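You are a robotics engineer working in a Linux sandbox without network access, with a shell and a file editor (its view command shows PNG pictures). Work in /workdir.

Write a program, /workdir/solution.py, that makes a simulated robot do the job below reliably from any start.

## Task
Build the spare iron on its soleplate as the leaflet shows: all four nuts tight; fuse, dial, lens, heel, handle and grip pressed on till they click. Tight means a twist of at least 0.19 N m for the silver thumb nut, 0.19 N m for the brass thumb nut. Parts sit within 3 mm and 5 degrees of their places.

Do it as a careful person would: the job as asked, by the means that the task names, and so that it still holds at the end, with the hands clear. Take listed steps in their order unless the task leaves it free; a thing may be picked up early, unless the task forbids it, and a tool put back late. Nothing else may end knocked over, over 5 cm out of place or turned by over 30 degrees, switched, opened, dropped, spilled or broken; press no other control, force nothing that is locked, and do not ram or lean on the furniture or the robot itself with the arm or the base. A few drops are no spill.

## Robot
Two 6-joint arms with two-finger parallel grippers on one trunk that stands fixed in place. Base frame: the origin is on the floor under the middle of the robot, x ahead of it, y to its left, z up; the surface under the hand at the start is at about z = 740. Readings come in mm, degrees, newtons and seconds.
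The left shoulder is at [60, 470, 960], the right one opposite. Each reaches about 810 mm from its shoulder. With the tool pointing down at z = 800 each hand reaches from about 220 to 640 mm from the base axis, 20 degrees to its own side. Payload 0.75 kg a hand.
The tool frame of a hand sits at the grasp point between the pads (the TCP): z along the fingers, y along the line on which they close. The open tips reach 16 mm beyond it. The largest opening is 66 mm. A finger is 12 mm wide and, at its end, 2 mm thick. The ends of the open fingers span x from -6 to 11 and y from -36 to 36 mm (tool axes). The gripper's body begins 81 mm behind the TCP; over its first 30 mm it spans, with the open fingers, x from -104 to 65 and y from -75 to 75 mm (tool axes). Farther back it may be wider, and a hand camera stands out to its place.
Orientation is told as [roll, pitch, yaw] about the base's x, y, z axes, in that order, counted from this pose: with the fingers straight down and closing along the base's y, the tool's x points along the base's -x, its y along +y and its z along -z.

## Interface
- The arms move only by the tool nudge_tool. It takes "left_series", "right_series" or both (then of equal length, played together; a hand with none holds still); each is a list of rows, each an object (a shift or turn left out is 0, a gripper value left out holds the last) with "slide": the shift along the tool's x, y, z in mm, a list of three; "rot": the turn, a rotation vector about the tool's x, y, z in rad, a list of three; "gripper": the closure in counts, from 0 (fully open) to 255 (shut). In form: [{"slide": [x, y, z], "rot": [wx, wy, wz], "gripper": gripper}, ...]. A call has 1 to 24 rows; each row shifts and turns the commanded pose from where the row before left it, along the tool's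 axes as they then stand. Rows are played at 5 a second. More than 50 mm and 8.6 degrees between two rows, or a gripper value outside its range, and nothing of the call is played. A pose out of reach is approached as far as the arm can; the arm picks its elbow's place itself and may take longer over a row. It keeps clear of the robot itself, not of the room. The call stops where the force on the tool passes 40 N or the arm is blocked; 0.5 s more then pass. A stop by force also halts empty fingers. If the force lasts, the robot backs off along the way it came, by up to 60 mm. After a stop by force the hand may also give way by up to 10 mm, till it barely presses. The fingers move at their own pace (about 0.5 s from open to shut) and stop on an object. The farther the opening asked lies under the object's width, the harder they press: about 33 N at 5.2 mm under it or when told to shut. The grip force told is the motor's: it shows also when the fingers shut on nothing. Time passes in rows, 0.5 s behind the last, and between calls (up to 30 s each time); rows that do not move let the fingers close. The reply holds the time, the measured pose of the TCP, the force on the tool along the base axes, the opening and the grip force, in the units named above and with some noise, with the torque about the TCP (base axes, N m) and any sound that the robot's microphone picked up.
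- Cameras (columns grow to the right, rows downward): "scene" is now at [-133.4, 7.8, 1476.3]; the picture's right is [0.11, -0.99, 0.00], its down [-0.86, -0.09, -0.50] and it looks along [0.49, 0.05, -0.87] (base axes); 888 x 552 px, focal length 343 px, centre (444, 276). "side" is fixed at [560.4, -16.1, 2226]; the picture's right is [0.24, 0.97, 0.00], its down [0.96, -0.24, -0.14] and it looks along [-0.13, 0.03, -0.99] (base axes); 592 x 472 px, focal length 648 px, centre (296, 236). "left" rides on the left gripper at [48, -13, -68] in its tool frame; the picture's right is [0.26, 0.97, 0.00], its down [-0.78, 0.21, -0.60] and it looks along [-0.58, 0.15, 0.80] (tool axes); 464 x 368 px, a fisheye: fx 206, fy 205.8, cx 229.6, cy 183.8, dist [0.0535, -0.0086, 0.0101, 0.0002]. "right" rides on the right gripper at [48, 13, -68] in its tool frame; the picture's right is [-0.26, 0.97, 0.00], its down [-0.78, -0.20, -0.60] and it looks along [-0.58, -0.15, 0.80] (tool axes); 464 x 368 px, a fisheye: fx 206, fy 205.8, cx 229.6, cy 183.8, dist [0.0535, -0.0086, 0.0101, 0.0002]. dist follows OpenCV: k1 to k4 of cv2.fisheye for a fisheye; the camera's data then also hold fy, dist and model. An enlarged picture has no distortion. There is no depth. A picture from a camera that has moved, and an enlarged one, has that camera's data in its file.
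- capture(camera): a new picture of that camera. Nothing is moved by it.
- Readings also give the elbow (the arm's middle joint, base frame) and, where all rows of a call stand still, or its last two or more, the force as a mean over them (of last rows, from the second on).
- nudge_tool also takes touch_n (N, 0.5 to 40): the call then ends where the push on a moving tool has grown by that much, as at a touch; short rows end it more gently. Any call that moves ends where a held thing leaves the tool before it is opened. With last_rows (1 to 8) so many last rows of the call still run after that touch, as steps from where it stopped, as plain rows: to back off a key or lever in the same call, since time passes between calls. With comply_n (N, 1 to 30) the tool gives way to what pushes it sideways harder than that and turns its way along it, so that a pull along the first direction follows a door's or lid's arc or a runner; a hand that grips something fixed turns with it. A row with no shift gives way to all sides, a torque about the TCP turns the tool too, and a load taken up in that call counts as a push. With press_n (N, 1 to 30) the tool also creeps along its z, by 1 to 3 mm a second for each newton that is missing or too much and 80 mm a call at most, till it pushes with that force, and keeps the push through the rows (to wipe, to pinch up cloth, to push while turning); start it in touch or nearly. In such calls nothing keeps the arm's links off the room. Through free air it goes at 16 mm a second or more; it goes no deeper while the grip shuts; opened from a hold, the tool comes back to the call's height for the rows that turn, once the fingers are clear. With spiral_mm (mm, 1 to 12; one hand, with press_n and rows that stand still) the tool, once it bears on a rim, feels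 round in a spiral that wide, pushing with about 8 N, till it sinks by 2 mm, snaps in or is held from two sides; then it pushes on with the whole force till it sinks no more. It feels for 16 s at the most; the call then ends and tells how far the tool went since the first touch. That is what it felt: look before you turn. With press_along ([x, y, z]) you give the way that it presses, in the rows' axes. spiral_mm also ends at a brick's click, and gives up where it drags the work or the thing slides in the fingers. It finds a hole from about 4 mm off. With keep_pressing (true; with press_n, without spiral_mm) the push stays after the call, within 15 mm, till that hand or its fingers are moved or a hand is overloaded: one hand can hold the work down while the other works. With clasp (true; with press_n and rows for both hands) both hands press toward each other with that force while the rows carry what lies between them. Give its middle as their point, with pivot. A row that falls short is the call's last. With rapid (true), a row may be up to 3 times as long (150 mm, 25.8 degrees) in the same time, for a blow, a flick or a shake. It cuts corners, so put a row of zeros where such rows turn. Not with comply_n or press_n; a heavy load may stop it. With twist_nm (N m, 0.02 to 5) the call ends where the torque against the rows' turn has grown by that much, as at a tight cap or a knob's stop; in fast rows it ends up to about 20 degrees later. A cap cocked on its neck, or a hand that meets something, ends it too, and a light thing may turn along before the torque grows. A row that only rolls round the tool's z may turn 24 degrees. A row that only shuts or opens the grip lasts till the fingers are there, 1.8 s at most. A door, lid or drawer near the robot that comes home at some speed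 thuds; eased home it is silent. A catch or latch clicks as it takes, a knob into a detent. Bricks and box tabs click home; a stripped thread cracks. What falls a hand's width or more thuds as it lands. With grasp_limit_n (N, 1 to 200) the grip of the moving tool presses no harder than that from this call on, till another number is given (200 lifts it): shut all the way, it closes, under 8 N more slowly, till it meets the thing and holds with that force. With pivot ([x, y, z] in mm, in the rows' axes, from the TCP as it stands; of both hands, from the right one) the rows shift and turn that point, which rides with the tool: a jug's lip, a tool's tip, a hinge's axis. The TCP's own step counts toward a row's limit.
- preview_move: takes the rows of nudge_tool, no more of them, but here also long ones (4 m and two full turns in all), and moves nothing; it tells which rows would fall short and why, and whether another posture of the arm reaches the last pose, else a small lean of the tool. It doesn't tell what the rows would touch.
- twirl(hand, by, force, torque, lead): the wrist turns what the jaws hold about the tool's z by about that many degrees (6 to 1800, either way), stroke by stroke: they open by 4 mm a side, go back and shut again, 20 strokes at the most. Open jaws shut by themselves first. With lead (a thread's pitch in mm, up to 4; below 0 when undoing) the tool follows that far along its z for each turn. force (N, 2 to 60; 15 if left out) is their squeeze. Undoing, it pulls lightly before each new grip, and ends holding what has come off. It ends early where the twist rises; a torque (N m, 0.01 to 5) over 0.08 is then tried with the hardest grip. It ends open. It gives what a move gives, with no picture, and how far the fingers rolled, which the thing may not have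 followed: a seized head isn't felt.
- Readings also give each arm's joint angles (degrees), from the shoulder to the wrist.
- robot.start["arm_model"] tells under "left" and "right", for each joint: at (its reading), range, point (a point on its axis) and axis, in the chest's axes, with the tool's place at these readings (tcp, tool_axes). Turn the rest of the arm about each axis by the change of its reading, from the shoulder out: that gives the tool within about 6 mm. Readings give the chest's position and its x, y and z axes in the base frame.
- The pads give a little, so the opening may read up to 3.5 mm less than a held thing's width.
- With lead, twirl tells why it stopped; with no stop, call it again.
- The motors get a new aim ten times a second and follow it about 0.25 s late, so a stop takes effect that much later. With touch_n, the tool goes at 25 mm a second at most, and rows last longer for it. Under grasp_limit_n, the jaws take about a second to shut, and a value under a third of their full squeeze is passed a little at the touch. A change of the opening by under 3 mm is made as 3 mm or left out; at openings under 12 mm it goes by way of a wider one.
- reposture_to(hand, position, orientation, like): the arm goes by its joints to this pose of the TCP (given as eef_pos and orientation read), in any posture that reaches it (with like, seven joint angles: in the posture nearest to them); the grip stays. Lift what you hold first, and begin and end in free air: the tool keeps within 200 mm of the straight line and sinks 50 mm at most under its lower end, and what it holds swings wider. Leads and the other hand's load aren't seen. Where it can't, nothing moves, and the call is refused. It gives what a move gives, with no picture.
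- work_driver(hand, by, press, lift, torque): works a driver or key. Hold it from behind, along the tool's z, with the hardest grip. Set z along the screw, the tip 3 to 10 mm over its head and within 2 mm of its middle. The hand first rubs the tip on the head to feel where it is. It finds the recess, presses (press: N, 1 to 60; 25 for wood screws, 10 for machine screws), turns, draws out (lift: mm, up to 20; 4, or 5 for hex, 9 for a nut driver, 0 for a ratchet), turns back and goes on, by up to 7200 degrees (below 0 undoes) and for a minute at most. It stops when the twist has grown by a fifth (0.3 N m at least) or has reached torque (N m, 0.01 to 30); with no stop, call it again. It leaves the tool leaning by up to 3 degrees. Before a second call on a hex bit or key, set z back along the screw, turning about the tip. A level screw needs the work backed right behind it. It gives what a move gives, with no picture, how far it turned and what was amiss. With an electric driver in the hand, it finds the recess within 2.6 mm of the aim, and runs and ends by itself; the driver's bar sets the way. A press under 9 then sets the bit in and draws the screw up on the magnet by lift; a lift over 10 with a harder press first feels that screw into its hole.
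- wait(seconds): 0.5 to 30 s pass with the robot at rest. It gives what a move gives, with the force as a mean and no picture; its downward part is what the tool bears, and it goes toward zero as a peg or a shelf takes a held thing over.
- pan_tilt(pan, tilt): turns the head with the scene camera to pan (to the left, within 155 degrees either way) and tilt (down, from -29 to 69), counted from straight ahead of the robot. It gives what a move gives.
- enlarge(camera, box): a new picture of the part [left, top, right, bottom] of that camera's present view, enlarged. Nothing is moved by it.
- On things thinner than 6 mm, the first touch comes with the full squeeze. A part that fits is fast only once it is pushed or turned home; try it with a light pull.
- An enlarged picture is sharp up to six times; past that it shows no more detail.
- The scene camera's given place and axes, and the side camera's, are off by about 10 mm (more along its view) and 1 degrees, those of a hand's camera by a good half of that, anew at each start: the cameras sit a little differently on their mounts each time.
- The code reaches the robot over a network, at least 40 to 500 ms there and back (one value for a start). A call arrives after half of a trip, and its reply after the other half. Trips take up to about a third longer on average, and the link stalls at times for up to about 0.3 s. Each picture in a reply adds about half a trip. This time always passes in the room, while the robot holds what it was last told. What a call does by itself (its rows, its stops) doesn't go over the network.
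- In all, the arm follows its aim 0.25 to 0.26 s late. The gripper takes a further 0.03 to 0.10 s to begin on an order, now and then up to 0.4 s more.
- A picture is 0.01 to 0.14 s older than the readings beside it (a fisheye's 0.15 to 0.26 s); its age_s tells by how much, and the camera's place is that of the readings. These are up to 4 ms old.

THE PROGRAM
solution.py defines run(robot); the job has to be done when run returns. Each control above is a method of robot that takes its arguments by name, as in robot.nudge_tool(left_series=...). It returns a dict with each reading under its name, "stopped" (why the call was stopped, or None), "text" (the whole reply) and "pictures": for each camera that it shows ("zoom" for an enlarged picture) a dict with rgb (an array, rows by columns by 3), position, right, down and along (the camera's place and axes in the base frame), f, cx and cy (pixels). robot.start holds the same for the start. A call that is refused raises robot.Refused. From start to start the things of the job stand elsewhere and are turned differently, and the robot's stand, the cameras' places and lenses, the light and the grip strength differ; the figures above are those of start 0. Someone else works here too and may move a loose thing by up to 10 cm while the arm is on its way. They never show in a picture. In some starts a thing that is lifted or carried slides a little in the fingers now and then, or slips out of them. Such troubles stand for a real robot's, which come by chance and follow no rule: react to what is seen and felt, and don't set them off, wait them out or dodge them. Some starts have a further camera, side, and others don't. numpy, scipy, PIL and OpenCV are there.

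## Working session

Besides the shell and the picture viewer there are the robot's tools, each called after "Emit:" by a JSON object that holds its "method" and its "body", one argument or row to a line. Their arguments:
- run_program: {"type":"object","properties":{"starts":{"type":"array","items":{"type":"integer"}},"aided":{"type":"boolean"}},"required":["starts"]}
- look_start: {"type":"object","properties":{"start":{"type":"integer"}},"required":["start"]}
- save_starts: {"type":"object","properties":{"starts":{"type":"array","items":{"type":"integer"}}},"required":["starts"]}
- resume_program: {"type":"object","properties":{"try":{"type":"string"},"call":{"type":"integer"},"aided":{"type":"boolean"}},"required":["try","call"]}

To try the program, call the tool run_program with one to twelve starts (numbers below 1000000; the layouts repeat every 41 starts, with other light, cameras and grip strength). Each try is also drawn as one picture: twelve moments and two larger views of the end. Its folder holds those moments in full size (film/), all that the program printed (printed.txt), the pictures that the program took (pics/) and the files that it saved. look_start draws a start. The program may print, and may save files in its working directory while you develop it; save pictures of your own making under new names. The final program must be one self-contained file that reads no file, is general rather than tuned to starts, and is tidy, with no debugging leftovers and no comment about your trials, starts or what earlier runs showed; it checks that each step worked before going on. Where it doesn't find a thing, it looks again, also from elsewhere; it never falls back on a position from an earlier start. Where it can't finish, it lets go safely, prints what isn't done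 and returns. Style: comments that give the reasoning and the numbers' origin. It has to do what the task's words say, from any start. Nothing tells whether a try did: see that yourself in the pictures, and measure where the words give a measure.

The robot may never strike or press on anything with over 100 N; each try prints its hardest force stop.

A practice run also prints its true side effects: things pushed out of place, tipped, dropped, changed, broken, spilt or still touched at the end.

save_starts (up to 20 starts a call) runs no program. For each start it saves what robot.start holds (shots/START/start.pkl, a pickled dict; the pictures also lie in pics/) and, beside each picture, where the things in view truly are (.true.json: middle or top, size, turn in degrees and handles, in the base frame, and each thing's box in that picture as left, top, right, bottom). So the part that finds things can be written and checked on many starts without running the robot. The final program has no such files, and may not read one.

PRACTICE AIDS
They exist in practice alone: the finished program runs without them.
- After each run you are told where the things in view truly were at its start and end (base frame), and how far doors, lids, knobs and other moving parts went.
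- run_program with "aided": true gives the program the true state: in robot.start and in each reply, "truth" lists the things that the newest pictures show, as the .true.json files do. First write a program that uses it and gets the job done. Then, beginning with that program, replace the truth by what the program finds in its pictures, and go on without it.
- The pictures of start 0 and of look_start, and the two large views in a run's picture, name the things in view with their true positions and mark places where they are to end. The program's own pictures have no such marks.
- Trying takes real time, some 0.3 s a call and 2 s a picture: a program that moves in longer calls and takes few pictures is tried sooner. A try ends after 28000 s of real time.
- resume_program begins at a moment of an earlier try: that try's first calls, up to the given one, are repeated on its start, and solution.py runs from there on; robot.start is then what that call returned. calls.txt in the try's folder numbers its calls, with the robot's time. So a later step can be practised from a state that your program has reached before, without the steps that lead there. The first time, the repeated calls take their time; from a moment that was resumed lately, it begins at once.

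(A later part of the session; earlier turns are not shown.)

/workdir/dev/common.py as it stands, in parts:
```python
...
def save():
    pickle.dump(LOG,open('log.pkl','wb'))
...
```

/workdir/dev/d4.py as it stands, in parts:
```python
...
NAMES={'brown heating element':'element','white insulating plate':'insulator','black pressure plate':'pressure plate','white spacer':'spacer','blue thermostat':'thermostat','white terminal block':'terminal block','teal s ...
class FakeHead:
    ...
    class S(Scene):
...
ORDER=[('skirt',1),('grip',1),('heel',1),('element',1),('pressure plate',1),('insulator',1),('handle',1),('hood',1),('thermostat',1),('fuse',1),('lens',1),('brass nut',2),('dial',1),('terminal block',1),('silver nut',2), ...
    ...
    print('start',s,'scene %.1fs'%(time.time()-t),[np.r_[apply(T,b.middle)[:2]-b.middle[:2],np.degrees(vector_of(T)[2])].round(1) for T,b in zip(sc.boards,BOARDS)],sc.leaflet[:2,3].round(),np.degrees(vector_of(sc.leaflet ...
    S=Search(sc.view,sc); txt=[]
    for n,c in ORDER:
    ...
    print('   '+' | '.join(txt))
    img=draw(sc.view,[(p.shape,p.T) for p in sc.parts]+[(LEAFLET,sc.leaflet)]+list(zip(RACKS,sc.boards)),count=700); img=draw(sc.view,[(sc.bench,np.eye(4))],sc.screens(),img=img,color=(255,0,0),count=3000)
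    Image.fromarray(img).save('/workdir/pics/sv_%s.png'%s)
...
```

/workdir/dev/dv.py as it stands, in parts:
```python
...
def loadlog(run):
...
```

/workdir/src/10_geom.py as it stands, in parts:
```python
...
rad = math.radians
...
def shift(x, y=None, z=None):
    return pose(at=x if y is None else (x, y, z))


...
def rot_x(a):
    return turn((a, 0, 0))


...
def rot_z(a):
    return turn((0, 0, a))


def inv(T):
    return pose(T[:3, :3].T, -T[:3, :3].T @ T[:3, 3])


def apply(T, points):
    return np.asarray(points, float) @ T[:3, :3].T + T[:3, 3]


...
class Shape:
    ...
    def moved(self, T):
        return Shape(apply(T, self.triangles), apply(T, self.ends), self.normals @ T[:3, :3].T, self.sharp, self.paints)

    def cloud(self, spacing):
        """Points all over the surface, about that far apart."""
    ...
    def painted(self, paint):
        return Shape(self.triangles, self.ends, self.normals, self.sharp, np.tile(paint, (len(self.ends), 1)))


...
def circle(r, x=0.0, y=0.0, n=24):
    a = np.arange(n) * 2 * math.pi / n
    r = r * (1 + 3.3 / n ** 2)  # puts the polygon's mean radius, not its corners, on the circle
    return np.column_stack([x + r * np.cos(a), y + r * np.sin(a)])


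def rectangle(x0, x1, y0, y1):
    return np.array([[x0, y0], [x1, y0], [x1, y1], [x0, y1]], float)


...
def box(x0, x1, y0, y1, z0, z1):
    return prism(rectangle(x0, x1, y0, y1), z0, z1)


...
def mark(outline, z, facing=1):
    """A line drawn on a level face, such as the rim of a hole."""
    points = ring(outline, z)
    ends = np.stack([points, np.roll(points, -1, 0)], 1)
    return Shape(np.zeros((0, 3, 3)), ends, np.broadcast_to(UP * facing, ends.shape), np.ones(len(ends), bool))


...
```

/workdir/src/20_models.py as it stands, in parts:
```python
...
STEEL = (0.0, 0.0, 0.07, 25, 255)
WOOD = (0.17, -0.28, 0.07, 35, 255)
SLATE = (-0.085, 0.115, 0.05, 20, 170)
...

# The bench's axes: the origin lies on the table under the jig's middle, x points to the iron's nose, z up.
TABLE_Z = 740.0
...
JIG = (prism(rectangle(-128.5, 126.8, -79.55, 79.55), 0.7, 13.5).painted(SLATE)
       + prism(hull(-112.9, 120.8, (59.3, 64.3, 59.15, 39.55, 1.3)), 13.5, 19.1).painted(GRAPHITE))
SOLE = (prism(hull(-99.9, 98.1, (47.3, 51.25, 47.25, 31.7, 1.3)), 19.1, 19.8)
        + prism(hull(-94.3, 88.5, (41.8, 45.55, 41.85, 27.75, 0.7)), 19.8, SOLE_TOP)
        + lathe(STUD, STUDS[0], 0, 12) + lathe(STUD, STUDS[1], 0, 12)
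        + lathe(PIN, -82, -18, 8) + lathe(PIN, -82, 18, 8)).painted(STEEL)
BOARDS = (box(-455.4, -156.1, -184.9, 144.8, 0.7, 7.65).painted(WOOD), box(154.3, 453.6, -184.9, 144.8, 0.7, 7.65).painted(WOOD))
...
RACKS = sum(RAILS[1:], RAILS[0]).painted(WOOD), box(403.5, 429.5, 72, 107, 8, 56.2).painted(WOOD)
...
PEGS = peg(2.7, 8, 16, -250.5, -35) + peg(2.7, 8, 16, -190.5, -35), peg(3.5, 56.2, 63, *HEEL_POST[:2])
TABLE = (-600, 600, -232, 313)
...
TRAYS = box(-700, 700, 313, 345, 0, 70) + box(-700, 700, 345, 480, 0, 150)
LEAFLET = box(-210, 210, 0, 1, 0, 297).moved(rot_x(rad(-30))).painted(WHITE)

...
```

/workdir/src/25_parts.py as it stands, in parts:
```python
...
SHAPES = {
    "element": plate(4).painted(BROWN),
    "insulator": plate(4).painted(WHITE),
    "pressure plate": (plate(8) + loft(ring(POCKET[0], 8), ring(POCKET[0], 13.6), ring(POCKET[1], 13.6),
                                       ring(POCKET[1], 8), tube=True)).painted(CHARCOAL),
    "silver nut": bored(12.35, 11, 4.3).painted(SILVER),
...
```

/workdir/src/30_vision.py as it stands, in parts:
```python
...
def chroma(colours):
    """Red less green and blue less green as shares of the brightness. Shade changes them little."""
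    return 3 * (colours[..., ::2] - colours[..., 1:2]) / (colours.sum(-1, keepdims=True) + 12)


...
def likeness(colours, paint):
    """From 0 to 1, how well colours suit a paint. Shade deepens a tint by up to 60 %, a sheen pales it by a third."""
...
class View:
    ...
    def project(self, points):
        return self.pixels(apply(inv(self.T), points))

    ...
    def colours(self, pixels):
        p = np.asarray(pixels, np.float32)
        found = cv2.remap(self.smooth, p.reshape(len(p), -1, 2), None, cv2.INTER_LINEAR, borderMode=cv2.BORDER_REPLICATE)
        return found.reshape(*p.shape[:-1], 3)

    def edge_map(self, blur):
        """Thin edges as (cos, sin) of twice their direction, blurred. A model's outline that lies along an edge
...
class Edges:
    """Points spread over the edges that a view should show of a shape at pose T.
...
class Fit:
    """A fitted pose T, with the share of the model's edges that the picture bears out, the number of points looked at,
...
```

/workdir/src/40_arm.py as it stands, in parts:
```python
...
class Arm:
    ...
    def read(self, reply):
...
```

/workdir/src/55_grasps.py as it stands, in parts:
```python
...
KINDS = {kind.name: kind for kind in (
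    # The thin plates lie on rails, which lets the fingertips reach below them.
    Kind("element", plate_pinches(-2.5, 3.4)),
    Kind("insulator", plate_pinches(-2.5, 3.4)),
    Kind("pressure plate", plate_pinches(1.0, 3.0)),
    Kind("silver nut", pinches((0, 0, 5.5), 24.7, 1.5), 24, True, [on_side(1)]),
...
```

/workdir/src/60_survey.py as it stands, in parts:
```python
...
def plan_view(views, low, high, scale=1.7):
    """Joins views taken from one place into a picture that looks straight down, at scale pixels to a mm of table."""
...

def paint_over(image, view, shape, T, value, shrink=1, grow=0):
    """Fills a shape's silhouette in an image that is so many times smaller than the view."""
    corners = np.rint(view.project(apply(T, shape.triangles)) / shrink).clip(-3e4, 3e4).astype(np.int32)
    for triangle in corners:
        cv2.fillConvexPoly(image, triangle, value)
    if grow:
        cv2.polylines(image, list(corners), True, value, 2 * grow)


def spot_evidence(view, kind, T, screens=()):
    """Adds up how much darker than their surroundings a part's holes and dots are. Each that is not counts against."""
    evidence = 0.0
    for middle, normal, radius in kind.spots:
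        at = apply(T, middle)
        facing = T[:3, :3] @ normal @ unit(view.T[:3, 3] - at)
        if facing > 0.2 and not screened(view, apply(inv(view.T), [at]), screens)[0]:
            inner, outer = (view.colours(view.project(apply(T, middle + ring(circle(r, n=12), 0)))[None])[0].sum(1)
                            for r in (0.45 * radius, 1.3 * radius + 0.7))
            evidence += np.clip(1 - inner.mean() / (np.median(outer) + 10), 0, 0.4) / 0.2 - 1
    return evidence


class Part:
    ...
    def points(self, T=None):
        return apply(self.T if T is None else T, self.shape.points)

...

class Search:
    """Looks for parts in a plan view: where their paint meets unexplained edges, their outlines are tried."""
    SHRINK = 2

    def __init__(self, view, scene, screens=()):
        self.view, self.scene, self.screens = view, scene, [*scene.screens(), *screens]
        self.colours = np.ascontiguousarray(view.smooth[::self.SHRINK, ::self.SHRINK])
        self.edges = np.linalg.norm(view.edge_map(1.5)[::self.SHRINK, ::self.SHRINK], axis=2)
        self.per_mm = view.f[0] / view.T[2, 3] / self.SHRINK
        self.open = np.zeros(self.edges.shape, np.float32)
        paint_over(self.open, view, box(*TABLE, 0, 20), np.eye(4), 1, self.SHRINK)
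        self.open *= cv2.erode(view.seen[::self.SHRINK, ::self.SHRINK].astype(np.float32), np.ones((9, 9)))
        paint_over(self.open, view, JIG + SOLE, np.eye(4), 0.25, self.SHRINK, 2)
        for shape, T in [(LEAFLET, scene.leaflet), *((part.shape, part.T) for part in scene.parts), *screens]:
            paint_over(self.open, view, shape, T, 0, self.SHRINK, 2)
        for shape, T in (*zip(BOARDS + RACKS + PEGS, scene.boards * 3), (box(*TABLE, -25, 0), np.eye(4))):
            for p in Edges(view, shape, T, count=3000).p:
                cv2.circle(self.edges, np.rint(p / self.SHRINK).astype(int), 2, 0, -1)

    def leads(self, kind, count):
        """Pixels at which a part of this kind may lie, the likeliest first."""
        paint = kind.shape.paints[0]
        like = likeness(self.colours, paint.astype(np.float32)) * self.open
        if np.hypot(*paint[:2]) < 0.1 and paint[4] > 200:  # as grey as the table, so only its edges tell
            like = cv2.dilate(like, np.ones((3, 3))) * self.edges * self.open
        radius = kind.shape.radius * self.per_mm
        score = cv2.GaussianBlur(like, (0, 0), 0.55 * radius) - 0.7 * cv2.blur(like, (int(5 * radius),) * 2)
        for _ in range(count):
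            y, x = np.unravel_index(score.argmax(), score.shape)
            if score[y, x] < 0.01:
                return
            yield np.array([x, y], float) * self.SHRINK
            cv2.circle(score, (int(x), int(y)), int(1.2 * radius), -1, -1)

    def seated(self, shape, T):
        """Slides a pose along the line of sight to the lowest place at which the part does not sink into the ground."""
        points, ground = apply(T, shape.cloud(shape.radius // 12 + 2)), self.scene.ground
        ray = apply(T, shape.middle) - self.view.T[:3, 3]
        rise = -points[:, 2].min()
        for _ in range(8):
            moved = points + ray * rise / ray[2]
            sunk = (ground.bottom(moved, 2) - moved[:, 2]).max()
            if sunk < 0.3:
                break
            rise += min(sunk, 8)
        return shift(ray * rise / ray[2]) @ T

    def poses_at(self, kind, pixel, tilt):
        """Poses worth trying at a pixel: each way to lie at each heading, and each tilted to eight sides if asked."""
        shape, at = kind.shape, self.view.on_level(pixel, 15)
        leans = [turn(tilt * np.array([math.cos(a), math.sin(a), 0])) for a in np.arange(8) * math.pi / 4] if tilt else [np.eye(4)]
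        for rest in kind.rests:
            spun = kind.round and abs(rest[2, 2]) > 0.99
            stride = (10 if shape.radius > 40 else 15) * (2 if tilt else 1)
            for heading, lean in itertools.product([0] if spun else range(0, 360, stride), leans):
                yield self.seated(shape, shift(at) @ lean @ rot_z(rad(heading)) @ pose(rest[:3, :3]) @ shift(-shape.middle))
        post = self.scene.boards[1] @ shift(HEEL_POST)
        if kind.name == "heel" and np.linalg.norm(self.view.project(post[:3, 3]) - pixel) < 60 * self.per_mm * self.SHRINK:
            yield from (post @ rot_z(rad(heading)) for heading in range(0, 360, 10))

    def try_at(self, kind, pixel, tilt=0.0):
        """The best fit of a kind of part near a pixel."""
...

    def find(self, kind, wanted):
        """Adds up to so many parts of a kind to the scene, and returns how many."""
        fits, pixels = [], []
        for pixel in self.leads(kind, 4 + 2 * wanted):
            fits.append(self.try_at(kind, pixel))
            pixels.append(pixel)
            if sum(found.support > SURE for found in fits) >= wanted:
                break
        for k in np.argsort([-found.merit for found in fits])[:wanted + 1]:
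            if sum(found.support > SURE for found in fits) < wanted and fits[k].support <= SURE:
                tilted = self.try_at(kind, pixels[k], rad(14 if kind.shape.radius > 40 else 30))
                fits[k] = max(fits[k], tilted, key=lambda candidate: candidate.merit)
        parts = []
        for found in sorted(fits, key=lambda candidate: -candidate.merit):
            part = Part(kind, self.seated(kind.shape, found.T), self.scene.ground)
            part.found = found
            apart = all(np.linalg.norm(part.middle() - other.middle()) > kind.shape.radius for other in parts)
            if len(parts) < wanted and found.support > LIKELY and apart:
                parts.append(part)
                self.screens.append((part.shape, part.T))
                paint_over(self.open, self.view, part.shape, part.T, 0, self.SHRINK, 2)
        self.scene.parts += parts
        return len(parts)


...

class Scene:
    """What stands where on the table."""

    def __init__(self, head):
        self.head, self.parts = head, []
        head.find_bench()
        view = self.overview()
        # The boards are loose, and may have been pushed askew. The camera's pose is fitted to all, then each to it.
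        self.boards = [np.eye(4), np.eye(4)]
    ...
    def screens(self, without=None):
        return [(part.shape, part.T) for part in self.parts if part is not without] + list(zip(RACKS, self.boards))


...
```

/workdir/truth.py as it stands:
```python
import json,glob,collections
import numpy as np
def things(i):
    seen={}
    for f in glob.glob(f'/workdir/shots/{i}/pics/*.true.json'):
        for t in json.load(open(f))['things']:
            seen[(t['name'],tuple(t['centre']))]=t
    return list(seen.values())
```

View /workdir/pics/sv_33.png

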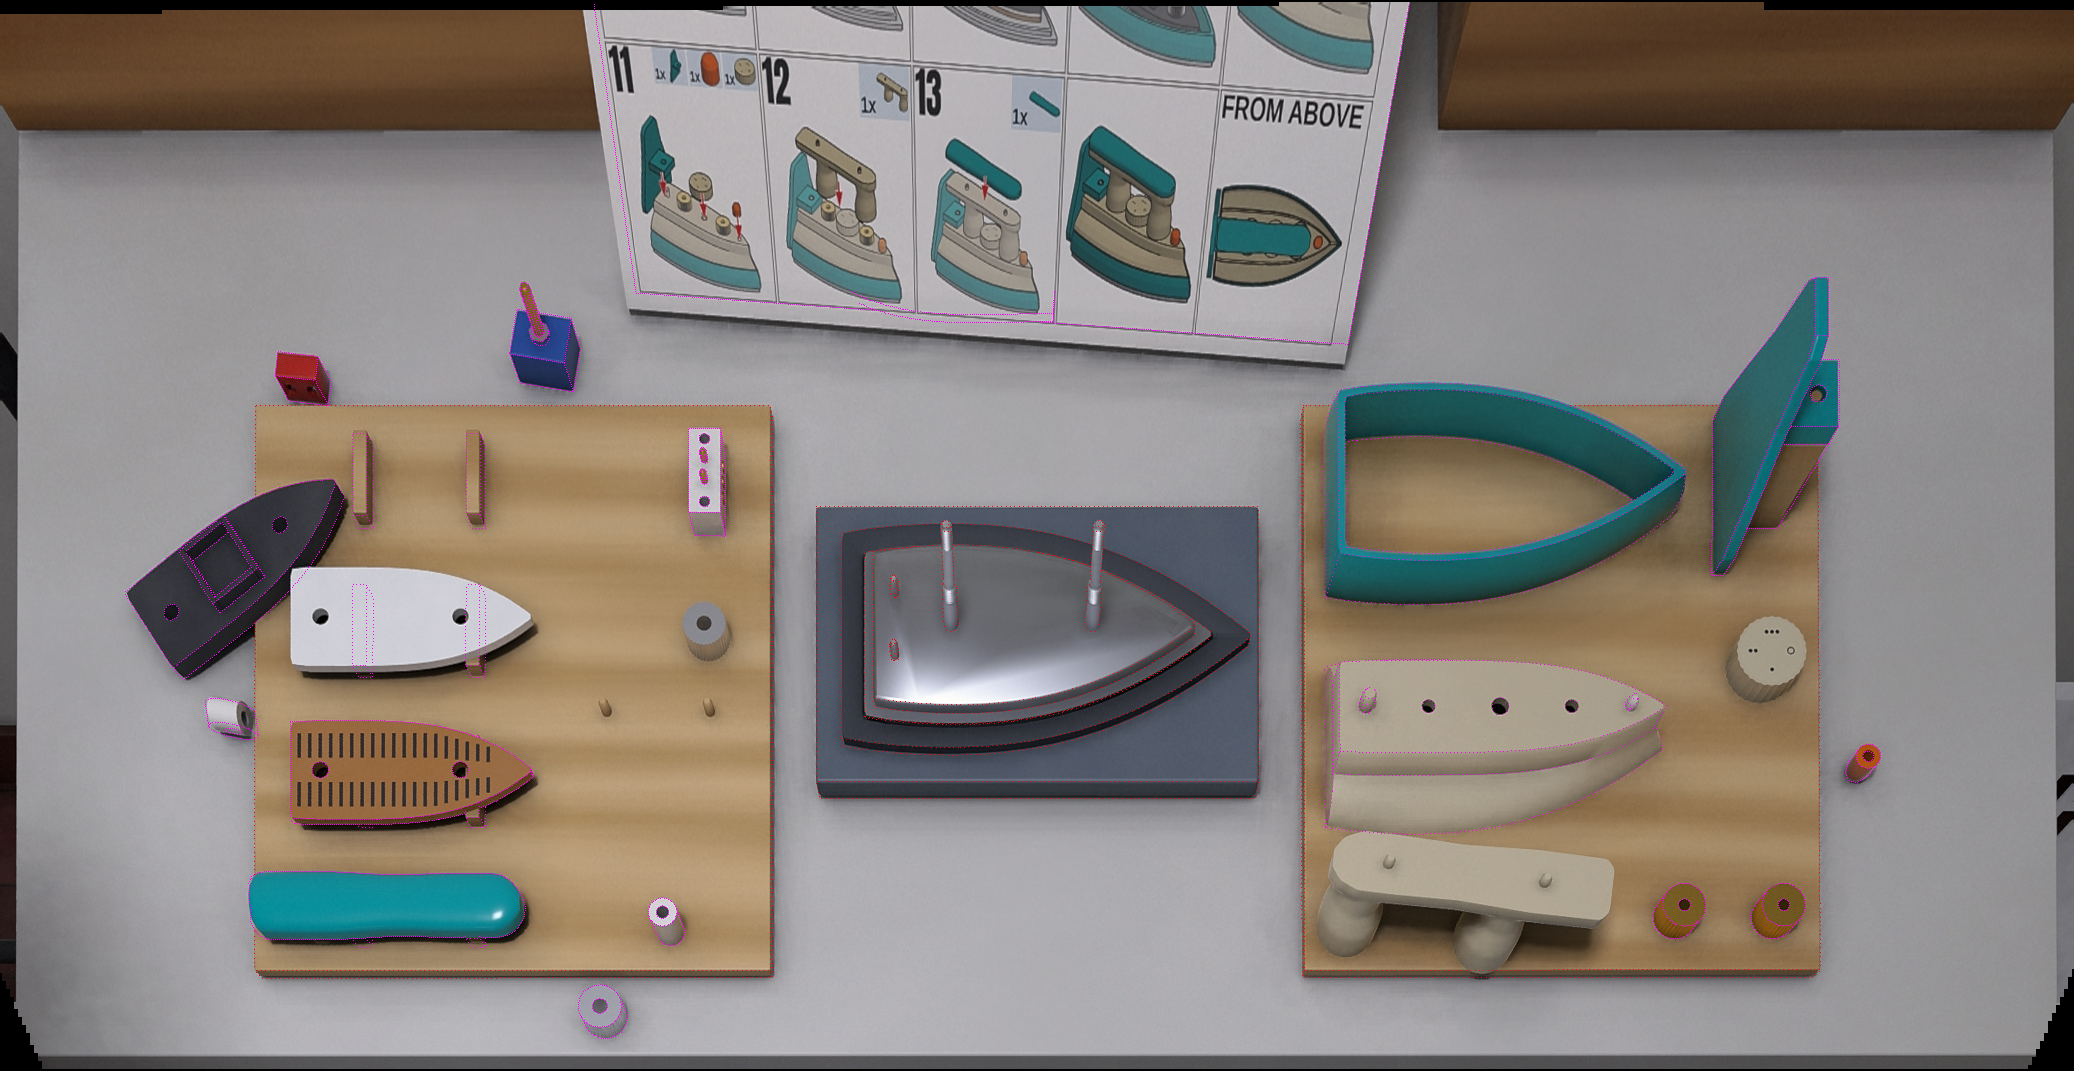

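```bash
cd /workdir && export OMP_NUM_THREADS=1 OPENBLAS_NUM_THREADS=1; cat > dev/d5.py <<'EOF'
__name__='x'; exec(open('/workdir/dev/d4.py').read())
import collections
C=collections.defaultdict(list); B=collections.defaultdict(list)
for s in (0,33,37,9,39,30,7,8,10,11,20,24):
    L=loadlog('011_start%d'%s); h=FakeHead(L); v=plan_view(h.tiles,(-610,-240),(610,390))
    th=things(s); el=[t for t in th if 'element' in t['name']][0]
    base=L[1].get('base'); 
    if base is None: base=inv(shift(el['centre'][0]+78,el['centre'][1]-360,740)@rot_z(rad(-90)))
    def col(P,r=3):
        p=v.project(np.array(P,float)).astype(int); return v.smooth[p[1]-r:p[1]+r+1,p[0]-r:p[0]+r+1].reshape(-1,3)
    table=np.median(np.vstack([col((x,y,0)) for x in (-60,0,60) for y in (-150,120)]),0); lv=table.mean()
    def add(n,c):
        c=np.median(c,0); C[n].append([*chroma(c),c.max()/lv,c.max()])
    add('table',table[None])
    for P in ((-550,-200,0),(550,-200,0),(-550,280,0),(550,280,0)): add('table corner',col(P))
    for y in range(-170,140,20): add('wood',col((-275,y,8)))
    add('grip',col((-370,-155,28))); add('jig',col((100,-60,14)))
    for t in th:
        n=NAMES[t['name']]; c=apply(base,t['centre']); hgt=SHAPES[n].points[:,2].max()
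        top={'element':(-10,0,2),'insulator':(0,0,2),'pressure plate':(0,0,2),'spacer':(5.5,0,8.5),'silver nut':(8,0,5.5),'brass nut':(8,0,5.5),'dial':(0,0,6),'hood':(0,10,10),'skirt':(0,-50,0),'lens':(0,-5,0),'fuse':(0,0,7),'thermostat':(0,-14,-12),'terminal block':(0,0,0)}[n]
        add(n,col(c+top,1))
        if n in('spacer','silver nut','brass nut','dial'): add(n+' side',col(c+(0,-SHAPES[n].points[:,0].max(),-2),1))
        if n=='hood': add('hood side',col(c+(-20,-49,-15),1))
for n,a in C.items():
    a=np.array(a); print('%-16s'%n,'med',np.median(a,0),' p10',np.percentile(a,10,axis=0),' p90',np.percentile(a,90,axis=0))
EOF
python3 dev/d5.py
```

```text
table            med [ -0.01   0.02   1.01 174.29]  p10 [ -0.01   0.01   1.01 158.56]  p90 [ -0.     0.02   1.02 199.54]
table corner     med [  0.     0.01   0.82 140.15]  p10 [ -0.01   0.01   0.74 116.58]  p90 [  0.01   0.02   0.88 173.13]
wood             med [  0.18  -0.27   1.02 172.21]  p10 [  0.16  -0.32   0.94 151.83]  p90 [  0.22  -0.24   1.06 202.72]
grip             med [ -1.19   0.1    0.91 157.13]  p10 [ -1.2    0.1    0.85 142.14]  p90 [ -1.13   0.11   0.92 168.54]
jig              med [ -0.09   0.15   0.62 106.79]  p10 [-0.09  0.14  0.61 96.13]  p90 [ -0.09   0.15   0.62 121.95]
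element          med [  0.4   -0.38   0.89 152.69]  p10 [  0.36  -0.39   0.88 137.93]  p90 [  0.42  -0.38   0.9  175.86]
insulator        med [ -0.01   0.03   1.26 217.59]  p10 [ -0.02   0.03   1.26 198.04]  p90 [ -0.01   0.04   1.28 248.1 ]
pressure plate   med [-0.02  0.11  0.26 43.9 ]  p10 [-0.04  0.08  0.19 29.52]  p90 [ 0.    0.12  0.29 58.52]
spacer           med [ -0.     0.02   1.19 206.33]  p10 [ -0.01   0.01   1.1  168.47]  p90 [  0.     0.02   1.26 236.99]
spacer side      med [  0.07  -0.07   0.78 132.1 ]  p10 [  0.    -0.1    0.64 110.52]  p90 [  0.1    0.     0.92 161.89]
thermostat       med [-0.17  0.57  0.49 81.35]  p10 [-0.26  0.42  0.46 74.74]  p90 [ -0.1    0.68   0.63 117.23]
terminal block   med [  0.05  -0.07   1.   169.06]  p10 [ -0.    -0.62   0.8  135.76]  p90 [  0.27   0.02   1.16 225.89]
skirt            med [-0.77 -0.03  0.46 80.28]  p10 [-0.89 -0.04  0.44 73.13]  p90 [-0.75  0.01  0.54 96.77]
hood             med [  0.05  -0.12   0.99 170.5 ]  p10 [  0.05  -0.12   0.99 155.78]  p90 [  0.06  -0.12   1.   195.71]
hood side        med [  0.06  -0.15   0.84 143.85]  p10 [  0.05  -0.16   0.82 132.21]  p90 [  0.07  -0.12   0.98 181.21]
silver nut       med [ -0.02   0.05   0.96 160.67]  p10 [ -0.03   0.01   0.85 140.99]  p90 [ -0.01   0.06   1.13 229.97]
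silver nut side  med [ -0.01   0.02   0.75 130.58]  p10 [ -0.02  -0.21   0.65 110.13]  p90 [  0.18   0.05   1.05 215.07]
fuse             med [  1.48  -0.06   0.92 153.32]  p10 [  0.29  -0.07   0.88 146.25]  p90 [  1.51  -0.05   0.97 189.45]
brass nut        med [  0.28  -0.67   0.69 118.28]  p10 [  0.23  -0.69   0.66 107.79]  p90 [  0.29  -0.3    0.81 157.34]
brass nut side   med [  0.41  -0.72   0.69 114.92]  p10 [ 0.26 -0.8   0.56 97.59]  p90 [  0.55  -0.62   0.77 144.94]
dial             med [  0.04  -0.12   0.95 161.9 ]  p10 [  0.03  -0.13   0.88 147.28]  p90 [  0.04  -0.12   0.96 186.07]
dial side        med [  0.13  -0.2    0.58 100.79]  p10 [ 0.04 -0.23  0.57 95.05]  p90 [  0.14  -0.13   0.91 137.68]
lens             med [  0.81  -0.44   0.81 141.94]  p10 [  0.29  -0.59   0.63 105.37]  p90 [  0.9   -0.22   0.88 159.06]
```

```bash
cd /workdir && export OMP_NUM_THREADS=1 OPENBLAS_NUM_THREADS=1; python3 - <<'EOF'
p='/workdir/src/20_models.py'; s=open(p).read()
a=s.index('WOOD = ('); b=s.index("# The bench's axes")
s=s[:a]+'''WOOD = (0.18, -0.28, 0.07, 35, 255)
SLATE = (-0.085, 0.125, 0.05, 20, 170)
GRAPHITE = (-0.03, 0.06, 0.07, 0, 130)
CHARCOAL = (-0.01, 0.08, 0.12, 0, 90)
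WHITE = (0.0, 0.0, 0.13, 35, 255)
SILVER = (-0.01, 0.02, 0.13, 30, 255)
CREAM = (0.055, -0.135, 0.1, 35, 255)
BROWN = (0.45, -0.4, 0.13, 20, 255)
BRASS = (0.33, -0.72, 0.2, 25, 255)
ORANGE = (0.9, -0.55, 0.25, 25, 255)
RED = (1.5, -0.05, 0.35, 15, 255)
BLUE = (-0.3, 0.85, 0.3, 10, 255)
TEAL = (-1.05, 0.03, 0.35, 10, 255)

'''+s[b:]
s=s.replace('''LEAFLET = box(-210, 210, 0, 1, 0, 297).moved(rot_x(rad(-30))).painted(WHITE)''','''LEAFLET = (box(-210, 210, 0, 297, -3, 0) + mark(rectangle(-202, 202, 9, 262), 0)).moved(shift(0, 0, 2) @ rot_x(rad(60))).painted(WHITE)''')
open(p,'w').write(s)
p='/workdir/src/60_survey.py'; s=open(p).read()
a=s.index('class Search'); b=s.index('    def seated')
s=s[:a]+'''class Search:
    """Looks for parts in a plan view: their outlines are tried where their paint stands out from the ground."""
    SHRINK = 2
    SURE, LIKELY = 0.55, 0.36  # shares of a part's edges; chance fits reach about 0.3

    def __init__(self, view, scene, screens=()):
        self.view, self.scene, self.screens = view, scene, [*scene.screens(), *screens]
        self.per_mm = view.f[0] / view.T[2, 3] / self.SHRINK
        self.colours = np.ascontiguousarray(view.smooth[::self.SHRINK, ::self.SHRINK])
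        edges = np.linalg.norm(view.edge_map(1.5)[::self.SHRINK, ::self.SHRINK], axis=2)
        for shape, T in (*zip(BOARDS + RACKS + PEGS, scene.boards * 3), (JIG + SOLE, np.eye(4)), (box(*TABLE, -25, 0), np.eye(4))):
            for p in Edges(view, shape, T, count=3000).p:
                cv2.circle(edges, np.rint(p / self.SHRINK).astype(int), 2, 0, -1)
        # On a board, whatever is not wood stands out. On the table it takes a tint, a lighter grey or unknown edges.
        grey = self.colours.mean(2)
        lighter = grey / (cv2.medianBlur(grey.clip(0, 255).astype(np.uint8), 2 * int(40 * self.per_mm) + 1) + 1.0) - 1
        self.odd = np.maximum.reduce([np.linalg.norm(chroma(self.colours), axis=2) / 0.04 - 1, lighter / 0.06 - 1,
                                      cv2.blur(edges, (5, 5)) * 3 - 0.2]).clip(0, 1)
        wood = np.zeros_like(self.odd)
        for shape, T in zip(BOARDS + RACKS, scene.boards * 2):
            self.cover(wood, shape, T, 1)
        self.odd = np.where(wood > 0, 1 - self.like(WOOD, 0.5), self.odd)
        within = np.zeros_like(self.odd)
        self.cover(within, box(*TABLE, 0, 25), np.eye(4), 1, 0)
        self.cover(within, JIG + SOLE, np.eye(4), 0.25)
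        self.odd *= within * cv2.erode(view.seen[::self.SHRINK, ::self.SHRINK].astype(np.float32), np.ones((9, 9)))
        for shape, T in [(LEAFLET, scene.leaflet), *((part.shape, part.T) for part in scene.parts), *screens]:
            self.cover(self.odd, shape, T, 0)

    def like(self, paint, strict):
        return likeness(self.colours, (np.array(paint) * (1, 1, strict, 1, 1)).astype(np.float32))

    def cover(self, image, shape, T, value, grow=2):
        """Fills a shape's silhouette, and so many pixels round it, in one of the shrunk images."""
        corners = np.rint(self.view.project(apply(T, shape.triangles)) / self.SHRINK).clip(-3e4, 3e4).astype(np.int32)
        for triangle in corners:
            cv2.fillConvexPoly(image, triangle, value)
        cv2.polylines(image, list(corners), True, value, 2 * grow + 1)

    def leads(self, kind, count):
        """Pixels at which a part of this kind may lie, the likeliest first."""
        paint = kind.shape.paints[0]
        like = self.like(paint, 0.3 if kind.shape.radius > 25 and paint[2] < 0.2 else 0.7) * self.odd
        radius = kind.shape.radius * self.per_mm
        score = cv2.GaussianBlur(like, (0, 0), 0.4 * radius) - 0.7 * cv2.blur(like, (int(5 * radius),) * 2)
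        for _ in range(count):
            y, x = np.unravel_index(score.argmax(), score.shape)
            if score[y, x] < 0.03:
                return
            yield np.array([x, y], float) * self.SHRINK
            cv2.circle(score, (int(x), int(y)), int(min(1.2 * radius, 40 * self.per_mm)), -1, -1)

'''+s[b:]
a=s.index('def paint_over'); b=s.index('def spot_evidence')
s=s[:a]+s[b:]
a=s.index('    def find(self'); b=s.index('class Scene')
s=s[:a]+'''    def accept(self, kind, found):
        """Adds a part to the scene, unless its place is taken by another."""
        part = Part(kind, self.seated(kind.shape, found.T), self.scene.ground)
        part.found = found
        x, y = np.rint(self.view.project(apply(found.T, kind.shape.cloud(4.0))) / self.SHRINK).astype(int).T
        if self.taken[y.clip(0, len(self.taken) - 1), x.clip(0, self.taken.shape[1] - 1)].mean() > 0.6:
            return False
        self.scene.parts.append(part)
        self.screens.append((part.shape, part.T))
        self.cover(self.odd, part.shape, part.T, 0)
        self.cover(self.taken, part.shape, part.T, 1)
        return True

    def find(self, kinds):
        """Looks for a part of each of the kinds, and returns the kinds of those that it did not find.

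        Plain cases are settled first. The rest are then tried at more places, and tilted, and the best fits win.
        """
        left = list(kinds)
        for kind in dict.fromkeys(kinds):
            for pixel in self.leads(kind, 2 * left.count(kind)):
                found = self.try_at(kind, pixel) if kind in left else Fit(None)
                if found.support > self.SURE and self.accept(kind, found):
                    left.remove(kind)
        fits = []
        for kind in dict.fromkeys(left):
            tried = sorted(((self.try_at(kind, pixel), pixel) for pixel in self.leads(kind, 6)), key=lambda pair: -pair[0].merit)
            fits += [(kind, found) for found, _ in tried]
            fits += [(kind, self.try_at(kind, pixel, rad(14 if kind.shape.radius > 40 else 30)))
                     for found, pixel in tried[:left.count(kind) + 1] if found.support < self.SURE]
        for kind, found in sorted(fits, key=lambda pair: -pair[1].support):
            if kind in left and found.support > self.LIKELY and self.accept(kind, found):
                left.remove(kind)
        return left


'''+s[b:]
s=s.replace('''        for shape, T in [(LEAFLET, scene.leaflet), *((part.shape, part.T) for part in scene.parts), *screens]:
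            self.cover(self.odd, shape, T, 0)
''','''        self.taken = np.zeros_like(self.odd)
        for shape, T in [(LEAFLET, scene.leaflet), *((part.shape, part.T) for part in scene.parts), *screens]:
            self.cover(self.taken, shape, T, 1)
        self.odd *= 1 - self.taken
''')
open(p,'w').write(s)
p='/workdir/dev/d4.py'; s=open(p).read()
a=s.index("    S=Search"); b=s.index("    img=draw")
s=s[:a]+'''    t=time.time(); S=Search(sc.view,sc); odd=S.odd.copy(); left=S.find([KINDS[n] for n,c in ORDER for _ in range(c)])
    print('   %.1fs'%(time.time()-t),'MISSING' if left else '',[k.name for k in left],' '.join('%s %.2f'%(p.name[:5],p.found.support) for p in sc.parts))
    Image.fromarray((odd*255).astype(np.uint8)).save('/workdir/pics/odd_%s.png'%s)
'''+s[b:]
open(p,'w').write(s)
EOF
python3 dev/d4.py 33 0 37 9 39 30 7 8 10 11 20 24
```

```text
start 33 scene 2.5s [array([ 0. , -0.1,  0. ]), array([-0. , -0.1,  0. ])] [-31. 189.] -4.8
   17.0s  [] grip 0.87 heel 0.76 eleme 0.85 press 0.75 insul 0.89 handl 0.69 hood 0.63 therm 0.67 fuse 0.66 lens 0.75 brass 0.81 brass 0.80 dial 0.82 silve 0.69 space 0.78 space 0.68 skirt 0.82 silve 0.49 termi 0.43
start 0 scene 3.0s [array([ 0., -0.,  0.]), array([-0. , -0.1, -0. ])] [  2. 179.] 2.4
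   21.8s MISSING ['terminal block'] grip 0.87 heel 0.77 eleme 0.85 hood 0.62 therm 0.63 fuse 0.83 lens 0.83 brass 0.75 brass 0.80 dial 0.81 space 0.75 insul 0.90 skirt 0.82 space 0.75 handl 0.72 press 0.70 silve 0.50 silve 0.45
start 37 scene 1.8s [array([ 0. , -0.1, -0. ]), array([-0. , -0.1, -0. ])] [-15. 173.] -1.3
   14.1s  [] skirt 0.58 grip 0.87 heel 0.76 eleme 0.85 press 0.74 insul 0.90 handl 0.69 hood 0.64 therm 0.68 fuse 0.66 lens 0.70 brass 0.80 brass 0.80 dial 0.79 space 0.76 space 0.61 silve 0.49 termi 0.43 silve 0.41
start 9 scene 1.7s [array([ 0.1, -0.1,  0. ]), array([-0. , -0.1, -0. ])] [-20. 179.] -3.4
   16.0s  [] skirt 0.59 grip 0.87 heel 0.77 eleme 0.86 press 0.76 insul 0.90 handl 0.70 hood 0.61 therm 0.60 fuse 0.80 lens 0.84 brass 0.79 brass 0.80 silve 0.67 space 0.70 silve 0.54 space 0.51 dial 0.46 termi 0.43
start 39 scene 1.8s [array([-0.1, -0. ,  0. ]), array([ 0. , -0.1, -0. ])] [  3. 183.] 3.0
   18.4s  [] grip 0.87 heel 0.76 eleme 0.85 press 0.73 insul 0.90 hood 0.61 therm 0.68 fuse 0.66 lens 0.74 brass 0.80 brass 0.80 dial 0.82 space 0.80 skirt 0.82 handl 0.70 silve 0.66 space 0.54 silve 0.53 termi 0.43
start 30 scene 2.4s [array([ 0.1, -0.1,  0.2]), array([-1.7, -2. , -1.4])] [ -5. 182.] -0.3
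   10.2s  [] skirt 0.58 grip 0.86 heel 0.78 eleme 0.84 press 0.79 insul 0.90 hood 0.65 therm 0.66 fuse 0.64 lens 0.83 brass 0.70 brass 0.78 dial 0.82 termi 0.89 space 0.75 space 0.81 handl 0.74 silve 0.60 silve 0.55
start 7 scene 2.4s [array([ -5.3, -11.6,   3.7]), array([-0.3, -0.7,  0.2])] [ -4. 184.] -0.4
   21.1s  [] heel 0.79 eleme 0.61 insul 0.90 hood 0.63 therm 0.63 fuse 0.71 lens 0.82 brass 0.76 brass 0.81 dial 0.81 silve 0.70 space 0.74 space 0.86 grip 0.84 skirt 0.82 handl 0.71 press 0.67 silve 0.64 termi 0.41
start 8 scene 1.6s [array([-0.1, -0.1,  0. ]), array([ 0.1, -0.1, -0. ])] [ -1. 183.] -1.2
   20.6s MISSING ['insulator'] heel 0.79 eleme 0.86 press 0.81 hood 0.62 therm 0.70 fuse 0.74 lens 0.88 brass 0.82 dial 0.82 silve 0.69 space 0.77 grip 0.87 skirt 0.82 handl 0.72 silve 0.55 space 0.53 brass 0.51 termi 0.39
start 10 scene 1.5s [array([ 0., -0.,  0.]), array([-0. , -0.1, -0. ])] [ 23. 178.] 2.6
   16.5s  [] skirt 0.58 grip 0.86 heel 0.77 eleme 0.85 press 0.76 insul 0.91 hood 0.62 therm 0.68 fuse 0.80 lens 0.84 brass 0.81 brass 0.79 dial 0.81 space 0.75 handl 0.69 silve 0.54 termi 0.51 silve 0.50 space 0.50
start 11 scene 2.3s [array([ 0.2, -0.1,  0.2]), array([ 6.6, -3.1,  0.2])] [ -2. 189.] 6.2
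   20.0s  [] heel 0.80 eleme 0.86 press 0.76 insul 0.91 hood 0.62 therm 0.66 fuse 0.75 lens 0.85 brass 0.80 brass 0.82 dial 0.80 space 0.82 space 0.88 grip 0.88 skirt 0.82 handl 0.63 silve 0.62 silve 0.47 termi 0.43
start 20 scene 1.7s [array([ 0. , -0.1,  0. ]), array([-0.1, -0.1,  0. ])] [ 18. 178.] -1.2
   15.9s  [] skirt 0.58 grip 0.87 heel 0.79 eleme 0.85 press 0.74 insul 0.90 hood 0.64 therm 0.69 fuse 0.71 lens 0.83 brass 0.82 brass 0.80 dial 0.81 space 0.72 space 0.61 handl 0.69 silve 0.58 termi 0.57 silve 0.53
start 24 scene 1.9s [array([0., 0., 0.]), array([-0., -0.,  0.])] [ 23. 169.] -0.6
   15.7s  [] grip 0.87 heel 0.75 eleme 0.85 press 0.75 insul 0.89 handl 0.71 hood 0.62 therm 0.67 fuse 0.73 lens 0.81 brass 0.77 brass 0.80 dial 0.77 silve 0.57 silve 0.57 space 0.77 skirt 0.80 space 0.61 termi 0.45
```

```bash
cd /workdir && python3 - <<'EOF'
from PIL import Image
import numpy as np
a=[np.array(Image.open('pics/%s.png'%n).convert('RGB').resize((1037,536))) for n in ('odd_37','sv_37','odd_8','sv_8')]
Image.fromarray(np.vstack([np.hstack(a[:2]),np.hstack(a[2:])])).save('pics/q5.png')
EOF
```

```text
(no output)
```

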